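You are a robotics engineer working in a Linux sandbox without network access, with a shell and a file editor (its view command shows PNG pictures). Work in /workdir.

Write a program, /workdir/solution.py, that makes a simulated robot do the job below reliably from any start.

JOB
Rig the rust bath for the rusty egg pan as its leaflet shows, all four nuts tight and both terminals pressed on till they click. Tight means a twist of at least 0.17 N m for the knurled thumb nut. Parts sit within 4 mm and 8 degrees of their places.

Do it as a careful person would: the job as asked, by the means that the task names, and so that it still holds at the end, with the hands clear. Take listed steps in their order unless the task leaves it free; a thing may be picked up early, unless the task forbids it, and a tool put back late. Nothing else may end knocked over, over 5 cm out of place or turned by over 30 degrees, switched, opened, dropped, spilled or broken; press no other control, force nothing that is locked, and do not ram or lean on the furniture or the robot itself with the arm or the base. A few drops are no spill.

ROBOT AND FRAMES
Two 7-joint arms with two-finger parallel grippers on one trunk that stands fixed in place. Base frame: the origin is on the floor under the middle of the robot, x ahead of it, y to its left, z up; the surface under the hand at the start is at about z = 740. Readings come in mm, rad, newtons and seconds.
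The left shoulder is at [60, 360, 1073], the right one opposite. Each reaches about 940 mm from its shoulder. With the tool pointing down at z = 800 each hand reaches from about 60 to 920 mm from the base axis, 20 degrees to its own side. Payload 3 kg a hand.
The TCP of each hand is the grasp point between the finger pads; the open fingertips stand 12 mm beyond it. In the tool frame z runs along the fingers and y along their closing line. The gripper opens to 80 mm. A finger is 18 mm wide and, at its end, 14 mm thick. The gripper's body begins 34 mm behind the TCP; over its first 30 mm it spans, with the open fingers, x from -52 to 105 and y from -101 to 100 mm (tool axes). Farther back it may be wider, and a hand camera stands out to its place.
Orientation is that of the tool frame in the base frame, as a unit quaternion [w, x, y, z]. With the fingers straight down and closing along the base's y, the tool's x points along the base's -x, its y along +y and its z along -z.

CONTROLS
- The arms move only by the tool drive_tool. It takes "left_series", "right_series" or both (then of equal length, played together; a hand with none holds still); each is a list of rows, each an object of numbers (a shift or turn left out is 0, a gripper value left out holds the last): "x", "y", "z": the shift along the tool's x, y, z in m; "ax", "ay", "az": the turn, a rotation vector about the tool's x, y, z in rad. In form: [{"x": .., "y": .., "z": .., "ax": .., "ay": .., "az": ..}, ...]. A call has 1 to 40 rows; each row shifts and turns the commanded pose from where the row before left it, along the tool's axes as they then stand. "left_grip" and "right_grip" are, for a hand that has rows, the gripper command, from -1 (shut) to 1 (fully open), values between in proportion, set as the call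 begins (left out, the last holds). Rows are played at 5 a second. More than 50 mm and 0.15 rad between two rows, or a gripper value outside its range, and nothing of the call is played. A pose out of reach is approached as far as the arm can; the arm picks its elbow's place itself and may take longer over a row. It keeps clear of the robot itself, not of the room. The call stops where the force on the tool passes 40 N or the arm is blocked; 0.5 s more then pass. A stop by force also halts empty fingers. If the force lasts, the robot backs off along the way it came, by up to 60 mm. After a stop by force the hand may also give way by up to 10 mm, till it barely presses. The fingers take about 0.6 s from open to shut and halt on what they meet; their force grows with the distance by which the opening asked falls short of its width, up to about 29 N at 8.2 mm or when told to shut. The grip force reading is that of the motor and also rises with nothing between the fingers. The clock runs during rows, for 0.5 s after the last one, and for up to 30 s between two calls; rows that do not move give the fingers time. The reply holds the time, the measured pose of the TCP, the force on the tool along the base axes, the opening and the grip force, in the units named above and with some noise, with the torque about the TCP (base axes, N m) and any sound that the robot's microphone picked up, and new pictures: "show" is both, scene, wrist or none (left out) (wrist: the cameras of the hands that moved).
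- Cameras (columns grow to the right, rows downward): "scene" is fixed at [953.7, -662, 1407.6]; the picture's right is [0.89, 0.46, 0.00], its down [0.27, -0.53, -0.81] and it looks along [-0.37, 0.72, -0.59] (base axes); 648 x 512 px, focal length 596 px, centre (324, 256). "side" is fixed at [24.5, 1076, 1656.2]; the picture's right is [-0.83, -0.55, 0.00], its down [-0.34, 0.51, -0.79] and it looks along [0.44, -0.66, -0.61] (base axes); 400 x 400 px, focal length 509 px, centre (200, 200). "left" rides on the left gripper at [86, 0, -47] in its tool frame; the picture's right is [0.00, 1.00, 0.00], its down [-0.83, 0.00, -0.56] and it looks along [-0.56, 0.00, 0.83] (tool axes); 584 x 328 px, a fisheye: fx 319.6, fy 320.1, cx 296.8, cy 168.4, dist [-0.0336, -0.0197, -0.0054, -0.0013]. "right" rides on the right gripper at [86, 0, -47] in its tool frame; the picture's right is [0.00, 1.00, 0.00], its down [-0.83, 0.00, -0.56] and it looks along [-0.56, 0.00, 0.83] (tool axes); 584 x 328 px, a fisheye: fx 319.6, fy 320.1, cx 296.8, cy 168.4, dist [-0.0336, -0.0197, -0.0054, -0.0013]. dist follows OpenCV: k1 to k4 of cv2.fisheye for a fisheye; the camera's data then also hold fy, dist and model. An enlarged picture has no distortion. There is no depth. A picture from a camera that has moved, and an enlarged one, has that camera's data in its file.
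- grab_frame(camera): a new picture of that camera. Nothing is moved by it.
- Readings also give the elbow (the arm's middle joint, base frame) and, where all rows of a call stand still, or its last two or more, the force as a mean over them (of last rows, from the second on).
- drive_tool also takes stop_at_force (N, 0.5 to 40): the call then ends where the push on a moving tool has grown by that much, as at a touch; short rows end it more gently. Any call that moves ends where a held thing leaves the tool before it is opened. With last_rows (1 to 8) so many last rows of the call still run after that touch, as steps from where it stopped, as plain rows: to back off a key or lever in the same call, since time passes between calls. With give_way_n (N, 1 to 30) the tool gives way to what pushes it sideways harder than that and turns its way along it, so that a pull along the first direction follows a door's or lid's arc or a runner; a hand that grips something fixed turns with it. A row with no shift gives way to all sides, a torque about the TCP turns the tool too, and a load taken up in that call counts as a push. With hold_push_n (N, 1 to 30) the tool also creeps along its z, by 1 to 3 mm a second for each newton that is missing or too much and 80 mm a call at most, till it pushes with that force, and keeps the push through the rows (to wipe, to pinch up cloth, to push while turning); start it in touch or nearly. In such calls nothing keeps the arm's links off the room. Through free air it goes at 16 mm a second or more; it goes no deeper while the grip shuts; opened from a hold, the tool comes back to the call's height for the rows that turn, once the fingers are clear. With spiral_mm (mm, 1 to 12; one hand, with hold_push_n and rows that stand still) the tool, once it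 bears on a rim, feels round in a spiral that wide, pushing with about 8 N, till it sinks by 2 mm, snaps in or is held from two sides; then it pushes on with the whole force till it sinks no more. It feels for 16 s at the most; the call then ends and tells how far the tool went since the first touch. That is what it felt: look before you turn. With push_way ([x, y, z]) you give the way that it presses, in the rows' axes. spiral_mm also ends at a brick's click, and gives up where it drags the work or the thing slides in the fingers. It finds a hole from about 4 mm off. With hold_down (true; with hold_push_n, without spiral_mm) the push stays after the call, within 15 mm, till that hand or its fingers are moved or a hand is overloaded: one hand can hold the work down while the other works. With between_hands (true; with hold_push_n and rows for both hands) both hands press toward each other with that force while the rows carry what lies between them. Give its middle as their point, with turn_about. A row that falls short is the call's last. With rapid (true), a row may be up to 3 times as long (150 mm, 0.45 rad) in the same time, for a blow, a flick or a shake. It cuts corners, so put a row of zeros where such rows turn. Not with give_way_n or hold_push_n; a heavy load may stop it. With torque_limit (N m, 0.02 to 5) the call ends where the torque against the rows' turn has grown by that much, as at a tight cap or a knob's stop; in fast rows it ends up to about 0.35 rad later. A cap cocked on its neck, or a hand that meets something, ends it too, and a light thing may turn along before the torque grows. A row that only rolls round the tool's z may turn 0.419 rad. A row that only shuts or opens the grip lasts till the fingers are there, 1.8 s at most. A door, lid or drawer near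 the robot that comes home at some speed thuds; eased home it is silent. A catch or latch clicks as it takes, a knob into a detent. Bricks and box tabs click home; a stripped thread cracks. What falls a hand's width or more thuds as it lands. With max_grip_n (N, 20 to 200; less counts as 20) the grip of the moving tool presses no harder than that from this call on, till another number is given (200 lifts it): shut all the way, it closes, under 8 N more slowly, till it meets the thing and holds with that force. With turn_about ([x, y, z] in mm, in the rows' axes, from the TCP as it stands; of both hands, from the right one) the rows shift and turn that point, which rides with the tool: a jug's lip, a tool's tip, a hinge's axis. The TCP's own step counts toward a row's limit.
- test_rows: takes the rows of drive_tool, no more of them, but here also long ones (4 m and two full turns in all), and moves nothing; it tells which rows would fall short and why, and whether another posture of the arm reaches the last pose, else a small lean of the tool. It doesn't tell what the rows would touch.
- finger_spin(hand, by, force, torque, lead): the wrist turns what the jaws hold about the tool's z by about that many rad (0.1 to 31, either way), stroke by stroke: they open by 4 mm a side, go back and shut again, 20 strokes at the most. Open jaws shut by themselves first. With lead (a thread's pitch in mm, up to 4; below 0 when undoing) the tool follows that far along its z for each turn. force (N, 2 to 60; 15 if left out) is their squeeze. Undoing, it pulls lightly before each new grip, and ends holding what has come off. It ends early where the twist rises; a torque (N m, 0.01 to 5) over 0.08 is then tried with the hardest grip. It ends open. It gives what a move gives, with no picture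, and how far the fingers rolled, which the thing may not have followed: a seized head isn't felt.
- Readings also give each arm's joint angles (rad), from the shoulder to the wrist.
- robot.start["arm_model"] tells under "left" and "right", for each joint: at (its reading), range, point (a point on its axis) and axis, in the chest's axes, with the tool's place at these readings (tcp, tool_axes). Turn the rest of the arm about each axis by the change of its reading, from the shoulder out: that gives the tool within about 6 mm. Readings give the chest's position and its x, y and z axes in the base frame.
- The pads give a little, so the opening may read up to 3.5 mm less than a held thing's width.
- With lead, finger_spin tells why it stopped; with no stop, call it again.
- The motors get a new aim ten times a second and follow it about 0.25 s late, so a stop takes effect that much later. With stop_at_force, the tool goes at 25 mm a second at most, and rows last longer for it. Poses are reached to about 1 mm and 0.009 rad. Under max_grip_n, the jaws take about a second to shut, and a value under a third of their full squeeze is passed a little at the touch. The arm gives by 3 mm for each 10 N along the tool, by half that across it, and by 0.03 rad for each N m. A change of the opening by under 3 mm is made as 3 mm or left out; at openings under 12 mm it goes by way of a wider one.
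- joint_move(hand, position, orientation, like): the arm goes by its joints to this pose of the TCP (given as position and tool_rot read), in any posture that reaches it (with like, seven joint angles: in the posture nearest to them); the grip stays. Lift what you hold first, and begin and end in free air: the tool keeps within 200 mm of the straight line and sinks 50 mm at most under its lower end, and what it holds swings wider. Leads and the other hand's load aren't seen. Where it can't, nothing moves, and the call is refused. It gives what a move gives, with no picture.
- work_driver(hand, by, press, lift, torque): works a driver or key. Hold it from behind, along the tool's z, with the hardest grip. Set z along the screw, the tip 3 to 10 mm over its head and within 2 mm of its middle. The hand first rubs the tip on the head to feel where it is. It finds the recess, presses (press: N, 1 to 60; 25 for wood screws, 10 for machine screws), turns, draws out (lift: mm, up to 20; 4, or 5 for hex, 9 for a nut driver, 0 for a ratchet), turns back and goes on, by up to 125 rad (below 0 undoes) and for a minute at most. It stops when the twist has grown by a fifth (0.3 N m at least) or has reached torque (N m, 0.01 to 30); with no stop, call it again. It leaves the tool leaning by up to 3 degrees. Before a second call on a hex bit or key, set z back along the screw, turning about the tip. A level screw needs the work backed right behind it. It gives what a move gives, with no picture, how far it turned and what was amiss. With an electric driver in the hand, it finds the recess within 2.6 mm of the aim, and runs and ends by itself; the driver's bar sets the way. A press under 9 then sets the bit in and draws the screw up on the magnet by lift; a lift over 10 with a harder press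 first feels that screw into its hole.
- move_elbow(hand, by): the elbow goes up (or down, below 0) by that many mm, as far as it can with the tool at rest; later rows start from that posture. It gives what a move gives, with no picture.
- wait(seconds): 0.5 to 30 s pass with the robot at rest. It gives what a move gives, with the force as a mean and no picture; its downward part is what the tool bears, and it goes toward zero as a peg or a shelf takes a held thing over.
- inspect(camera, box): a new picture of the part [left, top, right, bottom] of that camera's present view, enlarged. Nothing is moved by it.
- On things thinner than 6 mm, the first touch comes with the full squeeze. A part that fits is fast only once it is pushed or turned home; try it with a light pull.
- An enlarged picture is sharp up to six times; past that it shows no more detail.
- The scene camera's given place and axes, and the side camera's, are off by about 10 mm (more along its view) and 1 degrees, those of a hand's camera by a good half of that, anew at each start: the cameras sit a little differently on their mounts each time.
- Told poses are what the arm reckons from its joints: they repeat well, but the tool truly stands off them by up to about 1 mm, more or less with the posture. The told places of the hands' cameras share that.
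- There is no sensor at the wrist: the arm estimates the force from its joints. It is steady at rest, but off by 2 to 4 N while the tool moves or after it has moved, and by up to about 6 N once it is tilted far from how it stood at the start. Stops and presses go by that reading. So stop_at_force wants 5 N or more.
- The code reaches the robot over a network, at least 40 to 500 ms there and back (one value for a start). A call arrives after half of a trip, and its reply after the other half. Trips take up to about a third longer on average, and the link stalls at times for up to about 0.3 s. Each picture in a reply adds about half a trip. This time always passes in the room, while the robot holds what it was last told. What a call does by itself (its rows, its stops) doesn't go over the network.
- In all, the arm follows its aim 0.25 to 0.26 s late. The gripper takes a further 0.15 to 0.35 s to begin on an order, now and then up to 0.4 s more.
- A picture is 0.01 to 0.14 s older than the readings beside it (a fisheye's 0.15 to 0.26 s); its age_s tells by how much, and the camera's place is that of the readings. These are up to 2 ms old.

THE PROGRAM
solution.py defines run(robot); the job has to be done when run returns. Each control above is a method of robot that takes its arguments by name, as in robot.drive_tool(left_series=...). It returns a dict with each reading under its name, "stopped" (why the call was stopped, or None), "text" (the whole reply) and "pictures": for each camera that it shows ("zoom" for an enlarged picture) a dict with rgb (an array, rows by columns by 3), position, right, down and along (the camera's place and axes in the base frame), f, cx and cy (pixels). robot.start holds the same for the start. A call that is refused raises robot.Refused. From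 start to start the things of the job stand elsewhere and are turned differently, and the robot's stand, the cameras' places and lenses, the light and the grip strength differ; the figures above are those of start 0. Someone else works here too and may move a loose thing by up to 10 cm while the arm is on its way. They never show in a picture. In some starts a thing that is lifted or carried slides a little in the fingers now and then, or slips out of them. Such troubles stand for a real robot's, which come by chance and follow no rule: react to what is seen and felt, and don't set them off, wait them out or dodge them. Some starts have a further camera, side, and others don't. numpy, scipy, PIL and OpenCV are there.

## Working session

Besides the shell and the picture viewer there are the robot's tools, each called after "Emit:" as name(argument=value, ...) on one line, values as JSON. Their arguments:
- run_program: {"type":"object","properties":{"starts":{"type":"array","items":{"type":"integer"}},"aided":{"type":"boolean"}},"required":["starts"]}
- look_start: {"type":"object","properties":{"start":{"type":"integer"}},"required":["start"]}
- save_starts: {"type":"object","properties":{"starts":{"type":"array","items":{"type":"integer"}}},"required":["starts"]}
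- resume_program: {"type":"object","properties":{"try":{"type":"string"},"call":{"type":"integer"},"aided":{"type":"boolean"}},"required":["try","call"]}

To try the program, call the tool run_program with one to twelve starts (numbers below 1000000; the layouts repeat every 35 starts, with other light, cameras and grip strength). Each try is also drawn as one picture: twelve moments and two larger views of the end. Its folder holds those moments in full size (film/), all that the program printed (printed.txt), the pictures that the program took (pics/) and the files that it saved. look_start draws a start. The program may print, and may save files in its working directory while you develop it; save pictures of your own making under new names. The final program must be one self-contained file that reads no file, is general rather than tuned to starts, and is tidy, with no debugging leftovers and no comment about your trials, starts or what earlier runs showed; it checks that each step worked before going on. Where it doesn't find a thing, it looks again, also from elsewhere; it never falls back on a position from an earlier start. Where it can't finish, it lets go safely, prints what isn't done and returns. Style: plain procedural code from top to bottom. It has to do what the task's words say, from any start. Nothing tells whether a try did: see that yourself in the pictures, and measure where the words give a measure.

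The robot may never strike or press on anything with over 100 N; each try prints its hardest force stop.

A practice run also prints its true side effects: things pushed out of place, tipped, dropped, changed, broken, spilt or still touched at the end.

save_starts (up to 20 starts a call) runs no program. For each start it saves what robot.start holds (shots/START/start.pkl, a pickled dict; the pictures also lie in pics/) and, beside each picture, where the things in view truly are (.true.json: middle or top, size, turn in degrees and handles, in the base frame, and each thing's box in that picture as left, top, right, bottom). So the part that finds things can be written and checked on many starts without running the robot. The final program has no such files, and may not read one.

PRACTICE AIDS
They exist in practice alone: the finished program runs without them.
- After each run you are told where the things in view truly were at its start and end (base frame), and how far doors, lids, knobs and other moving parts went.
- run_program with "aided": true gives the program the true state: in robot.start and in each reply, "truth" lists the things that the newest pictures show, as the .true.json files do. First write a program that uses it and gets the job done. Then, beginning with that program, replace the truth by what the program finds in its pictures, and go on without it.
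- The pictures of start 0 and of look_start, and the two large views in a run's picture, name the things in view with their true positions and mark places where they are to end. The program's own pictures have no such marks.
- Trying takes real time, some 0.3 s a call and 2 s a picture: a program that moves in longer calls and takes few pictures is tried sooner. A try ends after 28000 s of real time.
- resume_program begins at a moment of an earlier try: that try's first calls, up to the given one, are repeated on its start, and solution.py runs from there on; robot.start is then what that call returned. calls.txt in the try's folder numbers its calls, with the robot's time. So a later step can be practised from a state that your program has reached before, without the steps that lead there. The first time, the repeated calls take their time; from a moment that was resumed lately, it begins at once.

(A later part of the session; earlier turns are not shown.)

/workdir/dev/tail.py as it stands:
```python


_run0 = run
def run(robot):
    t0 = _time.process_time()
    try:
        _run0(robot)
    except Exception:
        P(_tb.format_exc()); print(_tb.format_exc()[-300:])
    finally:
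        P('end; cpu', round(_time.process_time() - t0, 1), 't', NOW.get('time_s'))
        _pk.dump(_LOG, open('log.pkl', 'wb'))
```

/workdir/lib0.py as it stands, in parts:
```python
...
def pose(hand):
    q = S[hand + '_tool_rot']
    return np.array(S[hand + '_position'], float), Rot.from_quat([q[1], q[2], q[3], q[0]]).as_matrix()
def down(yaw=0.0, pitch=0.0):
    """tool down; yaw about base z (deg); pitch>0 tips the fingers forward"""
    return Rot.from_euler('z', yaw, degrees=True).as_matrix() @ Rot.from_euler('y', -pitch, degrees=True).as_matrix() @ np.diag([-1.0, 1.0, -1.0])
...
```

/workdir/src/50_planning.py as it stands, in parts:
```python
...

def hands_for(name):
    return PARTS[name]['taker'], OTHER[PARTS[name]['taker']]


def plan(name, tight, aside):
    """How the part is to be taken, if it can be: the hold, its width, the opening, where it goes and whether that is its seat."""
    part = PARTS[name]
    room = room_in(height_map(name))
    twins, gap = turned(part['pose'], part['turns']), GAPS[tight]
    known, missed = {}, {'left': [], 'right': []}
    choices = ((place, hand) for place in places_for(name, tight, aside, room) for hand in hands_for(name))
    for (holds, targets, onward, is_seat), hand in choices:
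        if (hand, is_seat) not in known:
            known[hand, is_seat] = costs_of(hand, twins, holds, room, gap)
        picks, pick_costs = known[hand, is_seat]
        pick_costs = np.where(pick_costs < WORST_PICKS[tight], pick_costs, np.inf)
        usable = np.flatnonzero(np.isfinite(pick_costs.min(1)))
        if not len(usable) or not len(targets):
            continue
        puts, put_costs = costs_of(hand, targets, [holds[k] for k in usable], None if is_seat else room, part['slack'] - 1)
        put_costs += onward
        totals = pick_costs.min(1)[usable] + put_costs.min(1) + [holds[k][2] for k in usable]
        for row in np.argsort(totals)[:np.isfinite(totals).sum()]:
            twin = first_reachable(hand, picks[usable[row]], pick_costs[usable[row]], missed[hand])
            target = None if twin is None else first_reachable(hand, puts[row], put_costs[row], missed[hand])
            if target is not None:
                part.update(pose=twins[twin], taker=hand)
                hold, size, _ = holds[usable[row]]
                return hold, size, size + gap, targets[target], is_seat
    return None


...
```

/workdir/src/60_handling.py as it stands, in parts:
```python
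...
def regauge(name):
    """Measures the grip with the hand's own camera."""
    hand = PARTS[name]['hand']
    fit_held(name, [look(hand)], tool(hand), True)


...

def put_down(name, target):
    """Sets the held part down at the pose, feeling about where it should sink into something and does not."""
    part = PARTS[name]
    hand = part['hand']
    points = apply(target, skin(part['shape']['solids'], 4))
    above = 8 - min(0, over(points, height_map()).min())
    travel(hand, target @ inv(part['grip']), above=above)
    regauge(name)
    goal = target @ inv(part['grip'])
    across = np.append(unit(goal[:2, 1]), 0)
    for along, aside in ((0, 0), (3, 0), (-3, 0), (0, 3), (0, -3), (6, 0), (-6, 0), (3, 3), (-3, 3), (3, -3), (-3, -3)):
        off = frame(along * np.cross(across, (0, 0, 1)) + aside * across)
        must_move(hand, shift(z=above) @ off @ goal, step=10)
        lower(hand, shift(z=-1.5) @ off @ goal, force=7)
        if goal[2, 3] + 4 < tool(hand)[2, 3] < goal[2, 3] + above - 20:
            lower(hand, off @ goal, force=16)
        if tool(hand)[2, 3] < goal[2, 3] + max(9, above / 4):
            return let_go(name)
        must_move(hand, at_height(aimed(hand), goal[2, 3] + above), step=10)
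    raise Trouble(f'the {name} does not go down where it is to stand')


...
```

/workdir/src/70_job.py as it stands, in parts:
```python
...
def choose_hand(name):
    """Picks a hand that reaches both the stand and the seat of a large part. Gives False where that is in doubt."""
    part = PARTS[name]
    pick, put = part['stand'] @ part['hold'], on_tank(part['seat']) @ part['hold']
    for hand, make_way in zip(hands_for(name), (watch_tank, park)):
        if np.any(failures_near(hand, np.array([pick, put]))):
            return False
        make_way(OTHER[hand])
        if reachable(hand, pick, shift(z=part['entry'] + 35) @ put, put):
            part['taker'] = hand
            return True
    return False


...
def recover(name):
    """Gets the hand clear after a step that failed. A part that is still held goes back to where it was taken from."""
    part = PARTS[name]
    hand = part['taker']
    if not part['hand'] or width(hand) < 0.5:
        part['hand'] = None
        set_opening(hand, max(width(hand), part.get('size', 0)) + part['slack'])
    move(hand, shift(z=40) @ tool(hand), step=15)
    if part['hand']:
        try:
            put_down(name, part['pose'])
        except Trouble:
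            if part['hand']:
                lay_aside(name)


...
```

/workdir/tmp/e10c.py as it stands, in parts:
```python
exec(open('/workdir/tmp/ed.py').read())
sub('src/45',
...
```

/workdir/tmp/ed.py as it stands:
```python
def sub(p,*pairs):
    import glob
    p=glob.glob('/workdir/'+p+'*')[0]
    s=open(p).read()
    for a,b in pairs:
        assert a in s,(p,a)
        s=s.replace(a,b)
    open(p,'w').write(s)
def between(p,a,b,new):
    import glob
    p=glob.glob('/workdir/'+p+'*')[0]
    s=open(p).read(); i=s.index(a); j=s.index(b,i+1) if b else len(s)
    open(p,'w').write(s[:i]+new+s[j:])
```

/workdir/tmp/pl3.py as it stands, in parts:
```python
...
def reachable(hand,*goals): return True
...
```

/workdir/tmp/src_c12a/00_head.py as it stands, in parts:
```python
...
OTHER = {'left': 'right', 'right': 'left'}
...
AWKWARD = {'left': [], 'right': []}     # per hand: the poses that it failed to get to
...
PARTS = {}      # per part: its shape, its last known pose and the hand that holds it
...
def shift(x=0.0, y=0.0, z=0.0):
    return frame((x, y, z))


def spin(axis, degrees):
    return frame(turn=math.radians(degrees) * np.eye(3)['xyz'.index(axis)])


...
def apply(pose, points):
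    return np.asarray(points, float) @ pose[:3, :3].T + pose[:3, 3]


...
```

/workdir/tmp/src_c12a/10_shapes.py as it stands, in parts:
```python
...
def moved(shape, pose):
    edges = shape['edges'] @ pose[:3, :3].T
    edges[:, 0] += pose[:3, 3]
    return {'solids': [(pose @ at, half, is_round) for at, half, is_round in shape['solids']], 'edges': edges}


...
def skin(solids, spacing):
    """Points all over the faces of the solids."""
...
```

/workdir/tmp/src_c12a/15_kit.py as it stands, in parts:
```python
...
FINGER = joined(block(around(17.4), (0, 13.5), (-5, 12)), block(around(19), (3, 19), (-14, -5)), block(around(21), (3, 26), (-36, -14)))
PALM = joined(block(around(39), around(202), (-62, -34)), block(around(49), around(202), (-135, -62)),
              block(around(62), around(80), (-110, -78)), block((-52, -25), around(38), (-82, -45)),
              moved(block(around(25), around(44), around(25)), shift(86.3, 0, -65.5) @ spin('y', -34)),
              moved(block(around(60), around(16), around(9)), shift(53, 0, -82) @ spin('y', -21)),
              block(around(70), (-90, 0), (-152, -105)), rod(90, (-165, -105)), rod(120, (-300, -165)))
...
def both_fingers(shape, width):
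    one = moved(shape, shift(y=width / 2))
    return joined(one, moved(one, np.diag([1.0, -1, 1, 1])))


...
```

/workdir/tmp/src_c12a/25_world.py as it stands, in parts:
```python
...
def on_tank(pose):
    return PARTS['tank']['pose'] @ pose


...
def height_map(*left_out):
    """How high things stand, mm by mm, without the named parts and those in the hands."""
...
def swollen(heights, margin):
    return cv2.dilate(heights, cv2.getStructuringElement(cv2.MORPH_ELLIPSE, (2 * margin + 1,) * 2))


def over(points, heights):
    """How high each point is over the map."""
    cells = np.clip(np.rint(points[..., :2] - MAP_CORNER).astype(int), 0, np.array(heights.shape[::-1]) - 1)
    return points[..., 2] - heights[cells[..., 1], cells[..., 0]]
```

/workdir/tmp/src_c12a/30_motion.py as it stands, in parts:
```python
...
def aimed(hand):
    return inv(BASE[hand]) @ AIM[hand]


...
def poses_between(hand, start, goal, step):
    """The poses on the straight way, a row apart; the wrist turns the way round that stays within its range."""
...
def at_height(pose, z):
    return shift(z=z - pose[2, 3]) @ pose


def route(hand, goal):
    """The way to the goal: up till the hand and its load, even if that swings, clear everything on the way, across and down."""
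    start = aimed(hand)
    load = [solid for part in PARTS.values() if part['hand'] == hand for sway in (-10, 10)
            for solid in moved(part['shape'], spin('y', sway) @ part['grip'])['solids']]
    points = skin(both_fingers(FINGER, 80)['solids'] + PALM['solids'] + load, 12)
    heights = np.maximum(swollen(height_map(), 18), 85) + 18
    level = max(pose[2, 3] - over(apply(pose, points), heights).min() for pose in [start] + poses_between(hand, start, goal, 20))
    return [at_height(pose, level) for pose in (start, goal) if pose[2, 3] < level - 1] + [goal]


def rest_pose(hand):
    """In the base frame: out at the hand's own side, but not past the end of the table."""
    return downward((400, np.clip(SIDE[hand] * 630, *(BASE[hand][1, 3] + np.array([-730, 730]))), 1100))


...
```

```bash
cd /workdir && cat src/25_world.py src/15_kit.py src/00_head.py; cat tmp/ed.py
```

```text
# ---------------------------------------------------------------- what stands on the table

TABLE = -12.0
TABLE_EDGE = -140
MAP_CORNER = np.array([-500, -800])
BOARD = block((-116.5, 243), around(840), (TABLE, 0))
RACKS = joined(
    block((15, 55), (-374.5, -160), (0, 30)),
    block((123, 157), (-275, -175), (0, 50)),
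    *[mere_bulk(block((133, 222), (s * 68, s * 85), (0, 28))) for s in SIGNS],
    *[mere_bulk(block((-102, 148), around(6, 275 + s * 40), (0, 14))) for s in SIGNS])
CLUTTER = joined(
    block((-108, 184), (-790, -450), (TABLE, 17)),
    rod(40, (TABLE, 63), 243, -454),
    block((212, 490), (-790, -490), (TABLE, 130)),
    block((311, 490), (-490, -371), (TABLE, 18)),
    block((254, 490), (-340, -50), (TABLE, 27)),
    block((320, 490), (-330, -40), (TABLE, 55)),
    block((-110, 490), (437, 790), (TABLE, 40)),
    block((235, 490), (445, 790), (TABLE, 90)),
    block((266, 490), (-15, 420), (TABLE, 15)),
    *[block((280 + 20 * k, 490), (-10, 420), (TABLE, 40 + 40 * k)) for k in range(8)])
POST_TOP = shift(140, -335, 72)
ROOMY_SPOTS = [(-50, -230, 0), (-50, -300, 0), (35, -267.5, 30), (35, -322.5, 30), (-50, -365, 0)]


def lay_out_kit():
    """Lists the parts in the leaflet's order.

    A part waits at `pose`, belongs at `seat`, which `base` carries, and comes clear of it `entry` mm higher up;
    the last `proud` mm are screwed or pressed. It is seated in the grip `hold`, `width` wide, and let go by
    opening `slack` wider. If it lies so that this grip is not to be had, it is taken at one of its `pinches`
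    (height, axis, width, leeway along and across) and set upright at its `stand`, where it may `sway` about
    x and y. `turns` counts its like sides.
    """
    def add(name, shape, seat, pose=None, **facts):
        PARTS[name] = dict(shape=shape, seat=seat, pose=pose, hand=None, done=False, base=None, small=pose is None,
                           taker='right', stand=POST_TOP if pose is None else pose, sway=(0.002, 0.002), turns=1,
                           proud=0, slack=6)
        PARTS[name].update(facts)

    for name, shape in (('tank', joined(TANK, mere_bulk(TANK_FITTINGS))), ('racks', RACKS), ('clutter', mere_bulk(CLUTTER))):
        add(name, shape, np.eye(4), np.eye(4), done=True)
    add('post', POST, POST_TOP, POST_TOP, done=True)
    add('pan', PAN, shift(z=17), shift(140, -225, 3), colour='rust', entry=58, sway=(0.03, 0.03), hold=downward((0, 0, 164)), width=16.6,
        pinches=[(135, 'y', 16.6, 20, 0), (135, 'x', 8, 20, 0)])
    for k, (x, seat) in enumerate(((148, -33), (203, 33)), 1):
        add(f'screen {k}', SCREEN, shift(seat, 0, 14), shift(x), colour='grey', entry=114, sway=(0.002, 0.03), taker='left', turns=2,
            hold=downward((0, 45, 118), -90), width=3, pinches=[(114, 'x', 3, 4, 80)])
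    for k, (x, y) in enumerate(CORNERS, 1):
        add(f'anode {k}', ANODE, shift(x, y, 14), shift(35, -130 - 55 * k), colour='grey', entry=114, sway=(0.03, 0.03), turns=4,
            hold=downward((0, 0, 126)), width=14, pinches=[(118, 'x', 14, 10, 5), (118, 'y', 14, 10, 5)])
    add('bridge', BRIDGE, shift(z=RIM), shift(127, 275, 14), colour='brown', entry=76, taker='left', slack=3.5,
        hold=downward((0, -45, 16), -90), width=32, pinches=[(8, 'x', 32, 2, 40)])
    add('thermometer', THERMOMETER, shift(0, -59.5, 64), colour='grey', entry=74, base='bridge', turns=36, stand=POST_TOP @ shift(z=-68),
        hold=downward((0, 0, 83)), width=24,
        pinches=[(74.5, 'y', 24, 4, 0), (74.5, 'z', 13, 7, 7), (15, 'y', 3.6, 8, 0), (42, 'y', 3.6, 18, 0)])
    link = dict(colour='rust', entry=21, taker='left', turns=2, hold=downward((0, 24, 7.5), -90, 15), width=16,
                pinches=[(3.3, 'x', 16, 0, 20)])
    for k, (x, y) in enumerate(((-80, 90), (-32, -90)), 1):
        add(f'short link {k}', SHORT_LINK, shift(0, y, 146) @ spin('z', 90), shift(x, 275, 14), **link)
    add('long link', LONG_LINK, shift(58, 0, 149), shift(16, 275, 14), **link)
    add('terminal link', TERMINAL_LINK, shift(-58, 0, 149), shift(64, 275, 14), **link)
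    for k, (x, y) in enumerate(CORNERS, 1):
        add(f'nut {k}', NUT, shift(x, y, 152.5), colour='brass', entry=15, proud=5.5, base=f'anode {k}', turns=36,
            hold=downward((0, 0, 15.5)), width=25.5, pinches=[(9.5, 'y', 25.6, 3, 0), (7.5, 'z', 15, 3.5, 3.5)])
    add('black cap', BLACK_CAP, shift(z=174), colour='black', entry=21, proud=5, base='pan', turns=2,
        hold=downward((0, 0, 18), 90), width=16.4,
        pinches=[(12, 'x', 16.4, 7, 9), (12, 'y', 26.2, 7, 5), (11.3, 'z', 22.6, 9, 5)])
    add('red cap', RED_CAP, shift(-58, 0, 154.5), colour='red', entry=19, proud=5, base='terminal link', turns=36,
        hold=downward((0, 0, 18)), width=19, pinches=[(11, 'y', 19, 6, 0), (11, 'z', 22, 3.5, 3.5)])


def is_racked(name):
    """Whether the part waits upright in a rack."""
    return max(PARTS[name]['sway']) > 0.01


def pose_of(name):
    part = PARTS[name]
    return tool(part['hand']) @ part['grip'] if part['hand'] else part['pose']


def on_tank(pose):
    return PARTS['tank']['pose'] @ pose


def solids_of(names):
    return [solid for name in names if pose_of(name) is not None for solid in moved(PARTS[name]['shape'], pose_of(name))['solids']]


def among(view, *left_out):
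    """The view with all that may hide the named parts."""
    return dict(view, blockers=view['blockers'] + solids_of(name for name in PARTS if name not in left_out))


def height_map(*left_out):
    """How high things stand, mm by mm, without the named parts and those in the hands."""
    lying = solids_of(name for name, part in PARTS.items() if name not in left_out and not part['hand'])
    heights = np.full((1600, 1000), TABLE, np.float32)
    heights[:, :TABLE_EDGE - 5 - MAP_CORNER[0]] = -100
    for points in sorted((skin([solid], solid[1].max() / 3) for solid in BOARD['solids'] + lying), key=lambda points: points[:, 2].max()):
        cv2.fillConvexPoly(heights, cv2.convexHull(np.rint(points[:, :2] - MAP_CORNER).astype(np.int32)), float(points[:, 2].max()))
    return heights


def swollen(heights, margin):
    return cv2.dilate(heights, cv2.getStructuringElement(cv2.MORPH_ELLIPSE, (2 * margin + 1,) * 2))


def over(points, heights):
    """How high each point is over the map."""
    cells = np.clip(np.rint(points[..., :2] - MAP_CORNER).astype(int), 0, np.array(heights.shape[::-1]) - 1)
    return points[..., 2] - heights[cells[..., 1], cells[..., 0]]
# ---------------------------------------------------------------- the kit and the hand

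RIM = 120.0
CORNERS = [(58, 90), (-58, 90), (58, -90), (-58, -90)]
SIGNS = (1, -1)

TANK_BODY = block(around(158.2), around(232.1), (6, RIM))
TANK_RIM = mere_edges(TANK_BODY, lambda x, y, z: (z > RIM - 1) & (abs(x) > 23))
TANK = joined(
    TANK_RIM,
    mere_edges(opening((148.5, 222), RIM), lambda x, y, z: (abs(y) < 75)),
    *[opening((23.7, 23.7), RIM, x, y) for x, y in CORNERS],
    *[opening((15, 15), RIM - 2.6, x, y) for x, y in CORNERS],
    *[mere_edges(opening((40, 15.4), RIM, 0, s * 116), lambda x, y, z: abs(y) > 123) for s in SIGNS],
    *[mere_bulk(block((s * 74.3, s * 79), around(232), (0, RIM))) for s in SIGNS],
    *[mere_bulk(block(around(158), (s * 111, s * 116), (0, RIM))) for s in SIGNS])
TANK_FOOT = block(around(166), around(242), (0, 6))
TANK_FITTINGS = joined(TANK_FOOT, *[block((s * 11, s * 14.5), around(104), (0, 60)) for s in SIGNS],
                       *[block(around(23.7, x), around(23.7, y), (90, RIM - 3.5)) for x, y in CORNERS])

TOLD_CAMERA = shift(85.7, 0, -47.1) @ spin('y', -34.21) @ spin('z', 90)
PAD = joined(*[{'solids': [], 'edges': straight_edge(np.array(a), np.array(b), first, second)} for a, b, first, second in (
    ((8.7, 9.4, -4.5), (8.7, 9.4, 9.5), (1, 0, 0), (0, 1, 0)),
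    ((8.7, 8.5, 9.9), (8.7, 1, 9.9), (1, 0, 0), (0, 0, 1)),
    ((-8, 8.75, -5), (8, 8.75, -5), (0, 0, -1), (0, 1, 1)),
    ((-8.7, 2.5, -5.35), (-8.7, 8, -5.35), (0, 0, -1), (-1, 0, 0)))])
FINGER = joined(block(around(17.4), (0, 13.5), (-5, 12)), block(around(19), (3, 19), (-14, -5)), block(around(21), (3, 26), (-36, -14)))
PALM = joined(block(around(39), around(202), (-62, -34)), block(around(49), around(202), (-135, -62)),
              block(around(62), around(80), (-110, -78)), block((-52, -25), around(38), (-82, -45)),
              moved(block(around(25), around(44), around(25)), shift(86.3, 0, -65.5) @ spin('y', -34)),
              moved(block(around(60), around(16), around(9)), shift(53, 0, -82) @ spin('y', -21)),
              block(around(70), (-90, 0), (-152, -105)), rod(90, (-165, -105)), rod(120, (-300, -165)))
FOREARM = joined(moved(rod(104, around(250)), spin('x', 90)), block(around(100), around(220), (-260, 0)))


def both_fingers(shape, width):
    one = moved(shape, shift(y=width / 2))
    return joined(one, moved(one, np.diag([1.0, -1, 1, 1])))


PAN = joined(moved(joined(rod(99, around(19)), opening(93, -9.5, facing=-1)), shift(z=49.3) @ spin('y', 90)),
             mere_edges(moved(rod(16.6, around(8)), shift(z=163.2) @ spin('y', 90)), lambda x, y, z: z > 163),
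             mere_edges(block(around(8), around(16.6), (98, 163)), lambda x, y, z: abs(z - 130.5) < 32),
             mere_bulk(block(around(8), around(16.6), (97, 168))))
SCREEN = block(around(3), around(220), (0, 124))
ANODE = joined(block(around(14), around(14), (0, 132)), rod(6, (132, 146.5)))
BRIDGE = joined(block(around(32), around(250), (0, 12)), opening(18, 12, y=-59.5),
                *[opening(size, z, y=y, facing=facing) for z, facing in ((12, 1), (0, -1))
                  for size, y in (((14, 24), 0), (7, -59.5), (8.3, 116), (8.3, -116))])
SHORT_LINK, LONG_LINK = (joined(block(around(16), around(2 * half + 18), (0, 3)),
                                *[opening(9, z, y=s * half, facing=facing) for z, facing in ((3, 1), (0, -1)) for s in SIGNS])
                         for half in (58, 90))
TERMINAL_LINK = joined(LONG_LINK, rod(14, (3, 5.5)), rod(8, (5.5, 17.5)))
THERMOMETER = joined(rod(24, (68, 81)), rod(3.6, (5, 68)), mere_bulk(rod(1.5, (0, 5))))
NUT = joined(rod(26, (4, 15)), rod(15, (0, 4)), opening(7.7, 15), opening(7.7, 0, facing=-1))
RED_CAP = joined(rod(19, (0, 20.4)), mere_bulk(rod(15, (20, 21.8))), opening(16, 21.8), opening(4, 21.8), opening(9.5, 0, facing=-1))
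BLACK_CAP = joined(block(around(16.4), around(26.2), (0, 22.6)), opening(4, 23), opening((11.5, 20.7), 0, facing=-1),
                   mere_edges(block(around(16.4), around(26.2), (0, 14.3)), lambda x, y, z: z > 14.2))
POST = joined(rod(20, (-72, 0)), opening(7.5, 0))
"""Rigs the rust bath for the egg pan as its leaflet shows.

Lengths are in mm. Poses are 4 x 4 matrices in the tank's frame: the origin lies on the board under the
middle of the tank, x points away from the tank's label, y along the tank to the left, z up.
"""
import contextlib
import itertools
import math

import cv2
import numpy as np
from numpy.linalg import inv, norm
from scipy.spatial.transform import Rotation

OTHER = {'left': 'right', 'right': 'left'}
SIDE = {'left': 1, 'right': -1}

LINK = {}       # the robot itself
NOW = {}        # the newest readings
AIM = {}        # per hand: the commanded pose in the base frame
BASE = {}       # per hand: the tank's frame in the base frame, as that arm reckons it
MOUNT = {}      # per hand: how its camera truly sits off its told place
TINT = {}       # per hand: the board's colour in its camera
AWKWARD = {'left': [], 'right': []}     # per hand: the poses that it failed to get to
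SOUNDS = []     # what the microphone has picked up
PARTS = {}      # per part: its shape, its last known pose and the hand that holds it


class Trouble(Exception):
    """A step did not work."""


# ---------------------------------------------------------------- poses

def frame(place=(0, 0, 0), turn=(0, 0, 0)):
    pose = np.eye(4)
    pose[:3, :3] = cv2.Rodrigues(np.array(turn, float))[0]
    pose[:3, 3] = place
    return pose


def shift(x=0.0, y=0.0, z=0.0):
    return frame((x, y, z))


def spin(axis, degrees):
    return frame(turn=math.radians(degrees) * np.eye(3)['xyz'.index(axis)])


def turned(pose, count, rest=np.eye(4)):
    return np.array([pose @ spin('z', 360 * k / count) @ rest for k in range(count)])


def apply(pose, points):
    return np.asarray(points, float) @ pose[:3, :3].T + pose[:3, 3]


def placed_at(poses, points):
    return points @ poses[:, :3, :3].transpose(0, 2, 1) + poses[:, None, :3, 3]


def turn_of(pose):
    return Rotation.from_matrix(pose[:3, :3]).as_rotvec()


def unit(vectors):
    return vectors / (norm(vectors, axis=-1, keepdims=True) + 1e-12)


def swing(a, b):
    """The least turn that takes direction a to direction b, as a rotation vector."""
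    axis = np.cross(a, b)
    return unit(axis + [1e-12, 0, 0]) * math.atan2(norm(axis), np.dot(a, b))


def tilt_of(pose):
    return math.degrees(math.acos(np.clip(pose[2, 2], -1, 1)))


def downward(place=(0, 0, 0), yaw=0.0, pitch=0.0):
    """A tool pose. At yaw 0 the camera is on the robot's side; pitch lowers the camera's side of the hand."""
    return frame(place) @ spin('z', yaw) @ spin('y', 180 - pitch)


def lean_and_yaw(hand, pose):
    """Splits a tool's orientation into its lean from the vertical and its yaw within that wrist's range."""
    lean = swing([0, 0, -1], pose[:3, 2])
    level = frame(turn=-lean) @ pose
    least = -180 - 65 * SIDE[hand]
    return lean, (math.degrees(math.atan2(-level[1, 0], -level[0, 0])) - least) % 360 + least
def sub(p,*pairs):
    import glob
    p=glob.glob('/workdir/'+p+'*')[0]
    s=open(p).read()
    for a,b in pairs:
        assert a in s,(p,a)
        s=s.replace(a,b)
    open(p,'w').write(s)
def between(p,a,b,new):
    import glob
    p=glob.glob('/workdir/'+p+'*')[0]
    s=open(p).read(); i=s.index(a); j=s.index(b,i+1) if b else len(s)
    open(p,'w').write(s[:i]+new+s[j:])
```

```bash
cd /workdir && cat src/55_locating.py; cat runs/037_start310/printed.txt; cat runs/037_start305/printed.txt; sed -n 125,150p runs/037_start305/calls.txt | cut -c1-220
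```

```text
# ---------------------------------------------------------------- looking for the parts

def middle_and_size(name, pose):
    points = apply(pose, PARTS[name]['shape']['edges'][:, 0])
    return (points.min(0) + points.max(0)) / 2, norm(np.ptp(points, axis=0))


def look_at(hand, name, pose):
    middle, size = middle_and_size(name, pose)
    return look(hand, middle, size + 50)


def close_ups(hand, name, pose):
    """Two pictures from different sides of the place where the part is thought to be."""
    place = apply(pose, heart_of(name))
    size = 2 * norm(PARTS[name]['shape']['edges'][:, 0] - heart_of(name), axis=1).max() + 40
    poses = np.array([viewpoint(place, max(190, size) + more, yaw, pitch)
                      for more in (0, 50, 110, 180) for yaw in range(0, 360, 20) for pitch in (0, -16)])
    eyes = (poses @ TOLD_CAMERA)[:, :3, 3]
    ways = unit(eyes - place)
    marks = place + [[x, y, 4] for x in (-9, 0, 9) for y in (-9, 0, 9)]
    others = solids_of(other for other in PARTS if other != name and other not in loose_parts())
    covered = hidden(np.tile(marks, (len(poses), 1)), np.repeat(eyes, len(marks), axis=0), others, 3).reshape(len(poses), -1).mean(1)
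    costs = awkwardness(hand, poses, [80], room_in(swollen(height_map(name), 10) + 15)) + norm(eyes - place, axis=1) / 60 + 8 * covered
    views, missed = [], []
    for _ in range(2):
        best = first_reachable(hand, poses, costs, missed)
        if best is None:
            raise Trouble(f'the {hand} hand cannot get a view of the {name}')
        travel(hand, poses[best], opening=80)
        views.append(look(hand, place, size))
        costs = costs + 12 * np.abs(ways @ ways[best] - 0.65)
    return views


def survey(yaws):
    """Pictures of all the board from above."""
    views = []
    for hand in ('left', 'right'):
        for x, y in ((-90, 140), (160, 140), (160, 290), (-90, 290)):
            poses = np.array([viewpoint((x, SIDE[hand] * y, 0), 380, -SIDE[hand] * yaw, pitch) for pitch in (-32, -18, 0) for yaw in yaws])
            best = first_reachable(hand, poses, np.arange(len(poses)), [])
            if best is not None:
                travel(hand, poses[best], opening=80)
                views.append(look(hand))
    return views


def sightings(name, views):
    """Rough poses of what looks like the part in the views, the likeliest first."""
    scored = []
    for view in views:
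        for place in blobs(view, name):
            cues = [cue_for(view, name)]
            pose = likely_poses(name, [view], cues, place)[0]
            cover, whole = overlap(name, [view], cues, pose), in_picture(view, project(view, place), 25)
            if cover > (0.15 if whole else 0.3):
                scored.append(((cover + 2 * refined(name, [view], pose)[1]) * (1 if whole else 0.5), pose))
    found = []
    for _, pose in sorted(scored, key=lambda entry: -entry[0]):
        if all(norm(apply(pose, heart_of(name)) - apply(other, heart_of(name))) > 19 for other in found):
            found.append(pose)
    return found


def guesses_for(name):
    """Where to look for the part: where it was last, then wherever a survey shows its like. Notes the other loose parts too."""
    if PARTS[name]['pose'] is not None:
        yield PARTS[name]['pose']
    for yaws, ground in (((90, 140, 30), []), ((20, 160, 90), ['racks'])):
        views, seen = [dict(view, ground=ground) for view in survey(yaws)], {}
        for other in [name] + [loose for loose in loose_parts() if loose != name]:
            kind = other.rstrip(' 1234')
            if kind not in seen:
                seen[kind] = sightings(other, views)
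                if other == name:
                    guesses = seen[kind][:5]
            PARTS[other]['pose'] = seen[kind].pop(0) if seen[kind] else None
        yield from guesses
    yield PARTS[name]['stand']


def leaning_fit(name, views):
    """The best fit of the part as it may lean in or on its rack, and the quality of that fit."""
    mouth, fits = frame(PARTS[name]['stand'][:3, 3] + [0, 0, 28]), []
    for lean, way in itertools.product((8, 17, 26, 35), range(0, 360, 20)):
        seed = mouth @ spin('z', way) @ spin('x', lean) @ spin('z', -way) @ inv(mouth) @ shift(z=20) @ PARTS[name]['stand']
        pose, _ = fit_part(name, views, seed, (8, 8, 8, 0.15, 0.15, 0.1), (14, 10, 7, 5, 4, 3, 2), frame(apply(seed, heart_of(name))))
        fits.append(refined(name, views, pose))
    return max(fits, key=lambda fit: fit[1])


def examine(name, guess):
    """Looks closely at a small or strayed part. Gives its pose, or None where it isn't there."""
    part = PARTS[name]
    place = apply(guess, heart_of(name))
    part['taker'] = 'left' if apply(BASE['right'], place)[1] > 150 else 'right'
    views = close_ups(part['taker'], name, guess)
    if tilt_of(guess) < 10 and min(norm(guess[:3, 3] - home[:3, 3]) for home in (part['stand'], on_tank(part['seat']))) < 10:
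        pose, quality = refined(name, views, guess)
        if quality > 0.45 and tilt_of(pose) < 10 and dot_agreement(name, views, pose) >= 0 and not (part['small'] and unrest(name, pose)):
            return pose
    if is_racked(name) and norm(place - apply(part['stand'], heart_of(name))) < 50:
        pose, quality = leaning_fit(name, views)
        if quality > 0.6:
            return pose
    pose, cover, quality = search_pose(name, views, place)
    if norm(apply(pose, heart_of(name)) - place) > 14 and cover > 0.3:
        pose, cover, quality = search_pose(name, close_ups(part['taker'], name, pose), apply(pose, heart_of(name)))
    return pose if quality > 0.4 and cover > np.clip(0.9 - quality, 0.15, 0.3) else None


def locate(name):
    part = PARTS[name]
    for guess in guesses_for(name):
        pose = examine(name, guess)
        if pose is not None:
            break
    else:
        part['pose'] = None
        raise Trouble(f'the {name} was not found')
    either_way_up = name.startswith(('short link', 'long link'))
    part['pose'] = upended(name, pose) if either_way_up and tilt_of(pose) > 90 else pose
    for other in loose_parts():
        if other != name and PARTS[other]['pose'] is not None and norm(
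                apply(PARTS[other]['pose'], heart_of(other)) - apply(pose, heart_of(name))) < 13:
            PARTS[other]['pose'] = None


def measure_post():
    pose, quality = fit_part('post', close_ups('right', 'post', POST_TOP), POST_TOP, (2, 2, 1, 0, 0, 0))
    if quality > 0.35:
        PARTS['post']['pose'] = pose
        for name in loose_parts():
            PARTS[name]['stand'] = pose @ inv(POST_TOP) @ PARTS[name]['stand']
Trying again: the screen 2 slipped out of the fingers.
Trying again: the right arm does not get to where it is wanted.
Trying again: the right arm does not get to where it is wanted.
Trying again: the right arm does not get to where it is wanted.
Trying again: the right arm does not get to where it is wanted.
Trying again: the right arm does not get to where it is wanted.
Trying again: the right arm does not get to where it is wanted.
Stopping: the anode 2 could not be fitted.
Not done: anode 2, anode 3, anode 4, bridge, thermometer, short link 1, short link 2, long link, terminal link, nut 1, nut 2, nut 3, nut 4, black cap, red cap
Trying again: the bridge slipped out of the fingers.
Trying again: the fingers cannot get at the bridge.
Trying again: the fingers cannot get at the bridge.
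Trying again: the fingers cannot get at the bridge.
Trying again: the fingers cannot get at the bridge.
Trying again: the fingers cannot get at the bridge.
Trying again: the fingers cannot get at the bridge.
Stopping: the bridge could not be fitted.
Not done: bridge, thermometer, short link 1, short link 2, long link, terminal link, nut 1, nut 2, nut 3, nut 4, black cap, red cap
125 204.4 s drive_tool
126 204.5 s inspect
127 204.6 s inspect
128 206.8 s drive_tool
129 208.4 s drive_tool
130 208.5 s inspect
131 208.6 s inspect
132 209.0 s test_rows
133 212.1 s drive_tool
134 212.2 s inspect
135 213.7 s drive_tool
136 214.7 s drive_tool
137 214.8 s inspect
138 217.3 s drive_tool
139 218.4 s drive_tool
140 219.8 s drive_tool
141 222.9 s drive_tool
142 223.1 s inspect
143 223.2 s inspect
144 225.2 s drive_tool
145 231.0 s drive_tool
146 232.7 s drive_tool
147 232.8 s inspect
148 232.9 s inspect
149 235.2 s drive_tool
150 236.9 s drive_tool
```

```bash
cd /workdir && cat > /tmp/e1.py <<'EOF'
exec(open('/workdir/tmp/ed.py').read())
between('src/30', 'def route(hand, goal):', 'def rest_pose', '''def travel_height(hand, start, goal, grips):
    """How high the hand has to go for it and the parts in these grips, even if they swing, to clear everything on the way."""
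    load = [solid for name, grip in grips.items() for sway in (-10, 10)
            for solid in moved(PARTS[name]['shape'], spin('y', sway) @ grip)['solids']]
    points = skin(both_fingers(FINGER, 80)['solids'] + PALM['solids'] + load, 12)
    heights = np.maximum(swollen(height_map(*grips), 18), 85) + 18
    return max(pose[2, 3] - over(apply(pose, points), heights).min() for pose in [start] + poses_between(hand, start, goal, 20))


def route(hand, goal):
    """The way to the goal: up, across and down."""
    start = aimed(hand)
    level = travel_height(hand, start, goal, {name: part['grip'] for name, part in PARTS.items() if part['hand'] == hand})
    return [at_height(pose, level) for pose in (start, goal) if pose[2, 3] < level - 1] + [goal]


''')
sub('src/70', ("""        if reachable(hand, pick, shift(z=part['entry'] + 35) @ put, put):
""", """        top = max(travel_height(hand, pick, put, {name: inv(part['hold'])}), put[2, 3] + part['entry'] + 35)
        if reachable(hand, pick, at_height(pick, top), at_height(put, top), put):
"""), ("put_down(name, part['pose'])", "put_down(name, part['pose'], measure=part['small'])"))
sub('src/60', ("def put_down(name, target):", "def put_down(name, target, measure=True):"),
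 ("""above=above)
    regauge(name)
""", """above=above)
    if measure:
        regauge(name)
"""))
between('src/50', 'def hands_for(name):', 'def plan(', '''def hands_for(name):
    """Both hands: first the one that has failed less often to get to the part's seat, or else its last taker."""
    part = PARTS[name]
    put = on_tank(part['seat']) @ part['hold']
    failures = {hand: sum(norm((failed - put)[:3, 3]) < 25 for failed in AWKWARD[hand]) for hand in (part['taker'], OTHER[part['taker']])}
    return sorted(failures, key=failures.get)


''')
EOF
python3 /tmp/e1.py && ./build.py final && awk 'length>140' solution.py; cp solution.py tmp/solution_final_c13a.py; cat > solution.py <<'EOF'
def run(robot):
    print(robot.start['text'])
EOF
cat tmp/pl3.py | head -50
```

```text
# planner harness from a search file: world(run, call)
exec(open('/workdir/tmp/lib.py').read())
def world(run,n):
    state(run,'bridge'); d,vs=load_search(rundir(run)+f'/search_{int(n):04d}.pkl'); PARTS[d['name']]['pose']=d['result']; PARTS[d['name']]['taker']='left' if apply(BASE['right'], d['place'])[1] > 150 else 'right'
    return d['name']
import types
LINK['robot']=types.SimpleNamespace(start=pickle.load(open('/workdir/shots/0/start.pkl','rb')),Refused=KeyError)
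def reachable(hand,*goals): return True
def park(h): pass
def topview(name,tools=(),size=0,r=150,sc=1.7,txt=''):
    c=apply(PARTS[name]['pose'],heart_of(name))[:2]; H=height_map(); o=np.rint(c-MAP_CORNER).astype(int)
    h=H[o[1]-r:o[1]+r,o[0]-r:o[0]+r]; img=cv2.applyColorMap(np.clip((h+14)*1.7,0,255).astype(np.uint8),cv2.COLORMAP_TURBO)
    img=cv2.resize(img,None,fx=sc,fy=sc,interpolation=cv2.INTER_NEAREST)
    for T in tools:
        for s in moved(joined(both_fingers(FINGER,size),PALM),T)['solids'][:12]:
            p=skin([s],5)[:,:2]; cv2.polylines(img,[cv2.convexHull(np.rint((p-MAP_CORNER-o+r)*sc).astype(np.int32))],True,(255,255,255),1)
    img=img[::-1].copy(); cv2.putText(img,txt,(5,20),0,0.5,(255,255,255),2); return img
```

Emit:
resume_program(try="037_start305", call=141)

```text
start 305: the program ran to its end; ended at 223 s after 0 calls; force stops 1, the hardest at 67 N; side effects: rb anode2 is still touched; picture: runs/045_start305/film.png
truly, at the start (base frame, mm): plastic screen middle [608.0, 105.0, 814.0], turned -90.0 degrees; plastic screen middle [663.0, 105.0, 814.0], turned -90.0 degrees; steel anode middle [495.0, -80.0, 825.0], turned -90.0 degrees; steel anode middle [495.0, -135.0, 825.0], turned -90.0 degrees; steel anode middle [495.0, -190.0, 825.0], turned -90.0 degrees; steel anode middle [495.0, -245.0, 825.0], turned -90.0 degrees; rusty egg pan middle [600.0, -120.0, 840.0], turned -90.0 degrees; wooden bridge middle [587.0, 380.0, 772.0], turned -90.0 degrees; short copper link middle [380.0, 380.0, 767.0], turned -90.0 degrees; short copper link middle [428.0, 380.0, 767.0], turned -90.0 degrees; long copper link middle [476.0, 380.0, 767.0], turned -90.0 degrees; copper terminal link middle [524.0, 380.0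, 775.0], turned -90.0 degrees; stem thermometer middle [419.0, -157.0, 764.0], turned -76.0 degrees; knurled thumb nut middle [489.0, -293.0, 760.0], turned 39.0 degrees; knurled thumb nut middle [584.0, -35.0, 760.0], turned 119.0 degrees; knurled thumb nut middle [462.0, -162.0, 760.0], turned -102.0 degrees
truly, at the end (base frame, mm): plastic screen middle [427.0, 106.0, 828.0], turned -90.0 degrees; plastic screen middle [494.0, 105.0, 828.0], turned -90.0 degrees; steel anode middle [518.0, 195.0, 839.0], turned -90.0 degrees; steel anode middle [402.0, 195.0, 839.0], turned -90.0 degrees; steel anode middle [518.0, 15.0, 970.0], turned -90.0 degrees; steel anode middle [495.0, -245.0, 825.0], turned -90.0 degrees; rusty egg pan middle [460.0, 105.0, 854.0], turned -90.0 degrees; wooden bridge middle [587.0, 380.0, 772.0], turned -90.0 degrees; short copper link middle [380.0, 380.0, 767.0], turned -90.0 degrees; short copper link middle [428.0, 380.0, 767.0], turned -90.0 degrees; long copper link middle [476.0, 380.0, 767.0], turned -90.0 degrees; copper terminal link middle [524.0, 380.0, 775.0], turned -90.0 degrees; stem thermometer middle [420.0, -159.0, 764.0], turned -75.0 degrees; knurled thumb nut middle [489.0, -293.0, 760.0], turned 39.0 degrees; knurled thumb nut middle [584.0, -35.0, 760.0], turned 119.0 degrees; knurled thumb nut middle [462.0, -162.0, 760.0], turned -102.0 degrees
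time_s: 222.9
left_position: [356.2, 327.5, 1134.0]
left_tool_rot: [0.181, 0.526, 0.823, -0.116]
left_ft_force: [1.0, 0.2, -0.5]
left_wrist_torque: [0.06, 0.24, 0.02]
left_gripper_width: 80.0
left_finger_force: 0.1
left_joint angles: [-0.096, -0.979, -0.028, 2.77, 0.412, 1.236, -1.365]
left_elbow: [-155.9, 341.2, 1318.2]
right_position: [517.3, 16.6, 1023.0]
right_tool_rot: [0.001, -0.001, 1.0, -0.001]
right_ft_force: [2.6, 1.2, -1.0]
right_wrist_torque: [-0.08, 0.27, -0.05]
right_gripper_width: 13.8
right_finger_force: 41.7
right_joint angles: [0.335, 0.19, 0.372, 1.967, -0.084, 1.0, 0.745]
right_elbow: [177.9, -286.9, 1368.9]
right joints allow a turn about the tool's z of: [1.396, -4.887]
chest position: [0.2, 0.0, 1073.0]
chest axes: [[1.0, 0.0, -0.0001], [0.0, 1.0, 0.0], [0.0001, 0.0, 1.0]]
stops so far: 1, the hardest at 67 N
```

Emit:
resume_program(try="037_start305", call=135)

```text
start 305: the program ran to its end; ended at 214 s after 0 calls; force stops 0; side effects: none; picture: runs/046_start305/film.png
truly, at the start (base frame, mm): plastic screen middle [608.0, 105.0, 814.0], turned -90.0 degrees; plastic screen middle [663.0, 105.0, 814.0], turned -90.0 degrees; steel anode middle [495.0, -80.0, 825.0], turned -90.0 degrees; steel anode middle [495.0, -135.0, 825.0], turned -90.0 degrees; steel anode middle [495.0, -190.0, 825.0], turned -90.0 degrees; steel anode middle [495.0, -245.0, 825.0], turned -90.0 degrees; rusty egg pan middle [600.0, -120.0, 840.0], turned -90.0 degrees; wooden bridge middle [587.0, 380.0, 772.0], turned -90.0 degrees; short copper link middle [380.0, 380.0, 767.0], turned -90.0 degrees; short copper link middle [428.0, 380.0, 767.0], turned -90.0 degrees; long copper link middle [476.0, 380.0, 767.0], turned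 -90.0 degrees; copper terminal link middle [524.0, 380.0, 775.0], turned -90.0 degrees; stem thermometer middle [419.0, -157.0, 764.0], turned -76.0 degrees; knurled thumb nut middle [489.0, -293.0, 760.0], turned 39.0 degrees; knurled thumb nut middle [584.0, -35.0, 760.0], turned 119.0 degrees; knurled thumb nut middle [462.0, -162.0, 760.0], turned -102.0 degrees
truly, at the end (base frame, mm): plastic screen middle [427.0, 106.0, 828.0], turned -90.0 degrees; plastic screen middle [494.0, 105.0, 828.0], turned -90.0 degrees; steel anode middle [518.0, 195.0, 839.0], turned -90.0 degrees; steel anode middle [402.0, 195.0, 839.0], turned -90.0 degrees; steel anode middle [495.0, -190.0, 825.0], turned -90.0 degrees; steel anode middle [495.0, -245.0, 825.0], turned -90.0 degrees; rusty egg pan middle [460.0, 105.0, 854.0], turned -90.0 degrees; wooden bridge middle [587.0, 380.0, 772.0], turned -90.0 degrees; short copper link middle [380.0, 380.0, 767.0], turned -90.0 degrees; short copper link middle [428.0, 380.0, 767.0], turned -90.0 degrees; long copper link middle [476.0, 380.0, 767.0], turned -90.0 degrees; copper terminal link middle [524.0, 380.0, 775.0], turned -90.0 degrees; stem thermometer middle [420.0, -159.0, 764.0], turned -75.0 degrees; knurled thumb nut middle [489.0, -293.0, 760.0], turned 39.0 degrees; knurled thumb nut middle [584.0, -35.0, 760.0], turned 119.0 degrees; knurled thumb nut middle [462.0, -162.0, 760.0], turned -102.0 degrees
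time_s: 213.7
left_position: [356.1, 327.7, 1134.0]
left_tool_rot: [0.181, 0.526, 0.823, -0.116]
left_ft_force: [0.8, 0.8, -0.8]
left_wrist_torque: [-0.13, 0.23, 0.02]
left_gripper_width: 80.0
left_finger_force: 0.1
left_joint angles: [-0.098, -0.981, -0.028, 2.77, 0.414, 1.236, -1.367]
left_elbow: [-155.9, 341.2, 1317.2]
right_position: [495.2, -188.3, 929.0]
right_tool_rot: [0.0, -0.002, 1.0, 0.0]
right_ft_force: [1.4, -2.0, 0.9]
right_wrist_torque: [0.24, 0.2, -0.14]
right_gripper_width: 34.5
right_finger_force: 0.1
right_joint angles: [0.171, -0.009, 0.206, 2.492, 0.003, 0.658, 0.37]
right_elbow: [133.9, -329.9, 1389.9]
right joints allow a turn about the tool's z of: [1.571, -4.014]
chest position: [0.1, 0.0, 1073.0]
chest axes: [[1.0, 0.0, 0.0], [0.0, 1.0, 0.0], [0.0, 0.0, 1.0]]
```

Emit:
resume_program(try="037_start305", call=139)

```text
start 305: the program ran to its end; ended at 218 s after 0 calls; force stops 1, the hardest at 67 N; side effects: rb anode2 is still touched; picture: runs/047_start305/film.png
truly, at the start (base frame, mm): plastic screen middle [608.0, 105.0, 814.0], turned -90.0 degrees; plastic screen middle [663.0, 105.0, 814.0], turned -90.0 degrees; steel anode middle [495.0, -80.0, 825.0], turned -90.0 degrees; steel anode middle [495.0, -135.0, 825.0], turned -90.0 degrees; steel anode middle [495.0, -190.0, 825.0], turned -90.0 degrees; steel anode middle [495.0, -245.0, 825.0], turned -90.0 degrees; rusty egg pan middle [600.0, -120.0, 840.0], turned -90.0 degrees; wooden bridge middle [587.0, 380.0, 772.0], turned -90.0 degrees; short copper link middle [380.0, 380.0, 767.0], turned -90.0 degrees; short copper link middle [428.0, 380.0, 767.0], turned -90.0 degrees; long copper link middle [476.0, 380.0, 767.0], turned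 -90.0 degrees; copper terminal link middle [524.0, 380.0, 775.0], turned -90.0 degrees; stem thermometer middle [419.0, -157.0, 764.0], turned -76.0 degrees; knurled thumb nut middle [489.0, -293.0, 760.0], turned 39.0 degrees; knurled thumb nut middle [584.0, -35.0, 760.0], turned 119.0 degrees; knurled thumb nut middle [462.0, -162.0, 760.0], turned -102.0 degrees
truly, at the end (base frame, mm): plastic screen middle [427.0, 106.0, 828.0], turned -90.0 degrees; plastic screen middle [494.0, 105.0, 828.0], turned -90.0 degrees; steel anode middle [518.0, 195.0, 839.0], turned -90.0 degrees; steel anode middle [402.0, 195.0, 839.0], turned -90.0 degrees; steel anode middle [495.0, -190.0, 825.0], turned -90.0 degrees; steel anode middle [495.0, -245.0, 825.0], turned -90.0 degrees; rusty egg pan middle [460.0, 105.0, 854.0], turned -90.0 degrees; wooden bridge middle [587.0, 380.0, 772.0], turned -90.0 degrees; short copper link middle [380.0, 380.0, 767.0], turned -90.0 degrees; short copper link middle [428.0, 380.0, 767.0], turned -90.0 degrees; long copper link middle [476.0, 380.0, 767.0], turned -90.0 degrees; copper terminal link middle [524.0, 380.0, 775.0], turned -90.0 degrees; stem thermometer middle [420.0, -159.0, 764.0], turned -75.0 degrees; knurled thumb nut middle [489.0, -293.0, 760.0], turned 39.0 degrees; knurled thumb nut middle [584.0, -35.0, 760.0], turned 119.0 degrees; knurled thumb nut middle [462.0, -162.0, 760.0], turned -102.0 degrees
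time_s: 218.4
left_position: [356.1, 327.7, 1134.0]
left_tool_rot: [0.181, 0.526, 0.823, -0.116]
left_ft_force: [1.0, 0.4, -0.6]
left_mean force: [0.82, 0.47, -0.77]
left_wrist_torque: [-0.01, 0.28, 0.03]
left_gripper_width: 80.0
left_finger_force: 0.1
left_joint angles: [-0.098, -0.981, -0.028, 2.77, 0.414, 1.236, -1.365]
left_elbow: [-155.9, 341.1, 1316.9]
right_position: [494.5, -189.0, 878.7]
right_tool_rot: [0.004, -0.001, 1.0, 0.0]
right_ft_force: [2.1, -0.8, 1.1]
right_mean force: [2.09, -0.58, 2.73]
right_wrist_torque: [-0.02, 0.22, -0.13]
right_gripper_width: 13.8
right_finger_force: 41.9
right_joint angles: [0.173, 0.11, 0.197, 2.517, -0.049, 0.51, 0.408]
right_elbow: [171.0, -323.9, 1378.0]
right joints allow a turn about the tool's z of: [1.745, -4.712]
chest position: [0.1, 0.0, 1073.0]
chest axes: [[1.0, 0.0, 0.0], [0.0, 1.0, 0.0], [0.0, 0.0, 1.0]]
stops so far: 1, the hardest at 67 N
stopped in row 1 (right hand): the force on the tool passed its limit at 67 N (the readings are from after the stop); the commanded pose is now the measured one
```

```bash
cd /workdir && cat > solution.py <<'EOF'
def run(robot):
    for opening in (13, 0, 34, 0, 34, 13, 0):
        r = robot.drive_tool(right_series=[{'z': 0.0}], right_grip=opening / 40 - 1)
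        print(opening, r['stopped'], r['right_position'], r['right_gripper_width'], r['right_finger_force'], r['right_ft_force'], r['time_s'])
EOF
```

```text
(no output)
```

Emit:
resume_program(try="037_start305", call=138)

```text
start 305: the program ran to its end; ended at 225 s after 7 calls; force stops 0; side effects: rb anode2 is still touched; picture: runs/048_start305/film.png
truly, at the start (base frame, mm): plastic screen middle [608.0, 105.0, 814.0], turned -90.0 degrees; plastic screen middle [663.0, 105.0, 814.0], turned -90.0 degrees; steel anode middle [495.0, -80.0, 825.0], turned -90.0 degrees; steel anode middle [495.0, -135.0, 825.0], turned -90.0 degrees; steel anode middle [495.0, -190.0, 825.0], turned -90.0 degrees; steel anode middle [495.0, -245.0, 825.0], turned -90.0 degrees; rusty egg pan middle [600.0, -120.0, 840.0], turned -90.0 degrees; wooden bridge middle [587.0, 380.0, 772.0], turned -90.0 degrees; short copper link middle [380.0, 380.0, 767.0], turned -90.0 degrees; short copper link middle [428.0, 380.0, 767.0], turned -90.0 degrees; long copper link middle [476.0, 380.0, 767.0], turned -90.0 degrees; copper terminal link middle [524.0, 380.0, 775.0], turned -90.0 degrees; stem thermometer middle [419.0, -157.0, 764.0], turned -76.0 degrees; knurled thumb nut middle [489.0, -293.0, 760.0], turned 39.0 degrees; knurled thumb nut middle [584.0, -35.0, 760.0], turned 119.0 degrees; knurled thumb nut middle [462.0, -162.0, 760.0], turned -102.0 degrees
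truly, at the end (base frame, mm): plastic screen middle [427.0, 106.0, 828.0], turned -90.0 degrees; plastic screen middle [494.0, 105.0, 828.0], turned -90.0 degrees; steel anode middle [518.0, 195.0, 839.0], turned -90.0 degrees; steel anode middle [402.0, 195.0, 839.0], turned -90.0 degrees; steel anode middle [495.0, -190.0, 825.0], turned -90.0 degrees; steel anode middle [495.0, -245.0, 825.0], turned -90.0 degrees; rusty egg pan middle [460.0, 105.0, 854.0], turned -90.0 degrees; wooden bridge middle [587.0, 380.0, 772.0], turned -90.0 degrees; short copper link middle [380.0, 380.0, 767.0], turned -90.0 degrees; short copper link middle [428.0, 380.0, 767.0], turned -90.0 degrees; long copper link middle [476.0, 380.0, 767.0], turned -90.0 degrees; copper terminal link middle [524.0, 380.0, 775.0], turned -90.0 degrees; stem thermometer middle [420.0, -159.0, 764.0], turned -75.0 degrees; knurled thumb nut middle [489.0, -293.0, 760.0], turned 39.0 degrees; knurled thumb nut middle [584.0, -35.0, 760.0], turned 119.0 degrees; knurled thumb nut middle [462.0, -162.0, 760.0], turned -102.0 degrees
13 None [494.5, -188.8, 877.9] 14.0 16.9 [1.8, -0.7, 1.7] 218.3
0 None [494.5, -188.8, 877.9] 14.0 41.7 [1.9, -0.6, 1.7] 219.1
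34 None [494.5, -188.8, 878.0] 34.0 0.0 [1.9, -0.6, 1.7] 220.1
0 None [494.5, -188.8, 878.0] 14.0 42.4 [2.0, -0.7, 1.7] 221.5
34 None [494.5, -188.8, 877.9] 34.0 0.1 [2.0, -0.6, 1.7] 222.7
13 None [494.5, -188.8, 878.0] 14.0 17.5 [1.8, -0.7, 1.7] 223.9
0 None [494.5, -188.8, 878.0] 14.0 41.7 [1.9, -0.6, 1.8] 225.2
```

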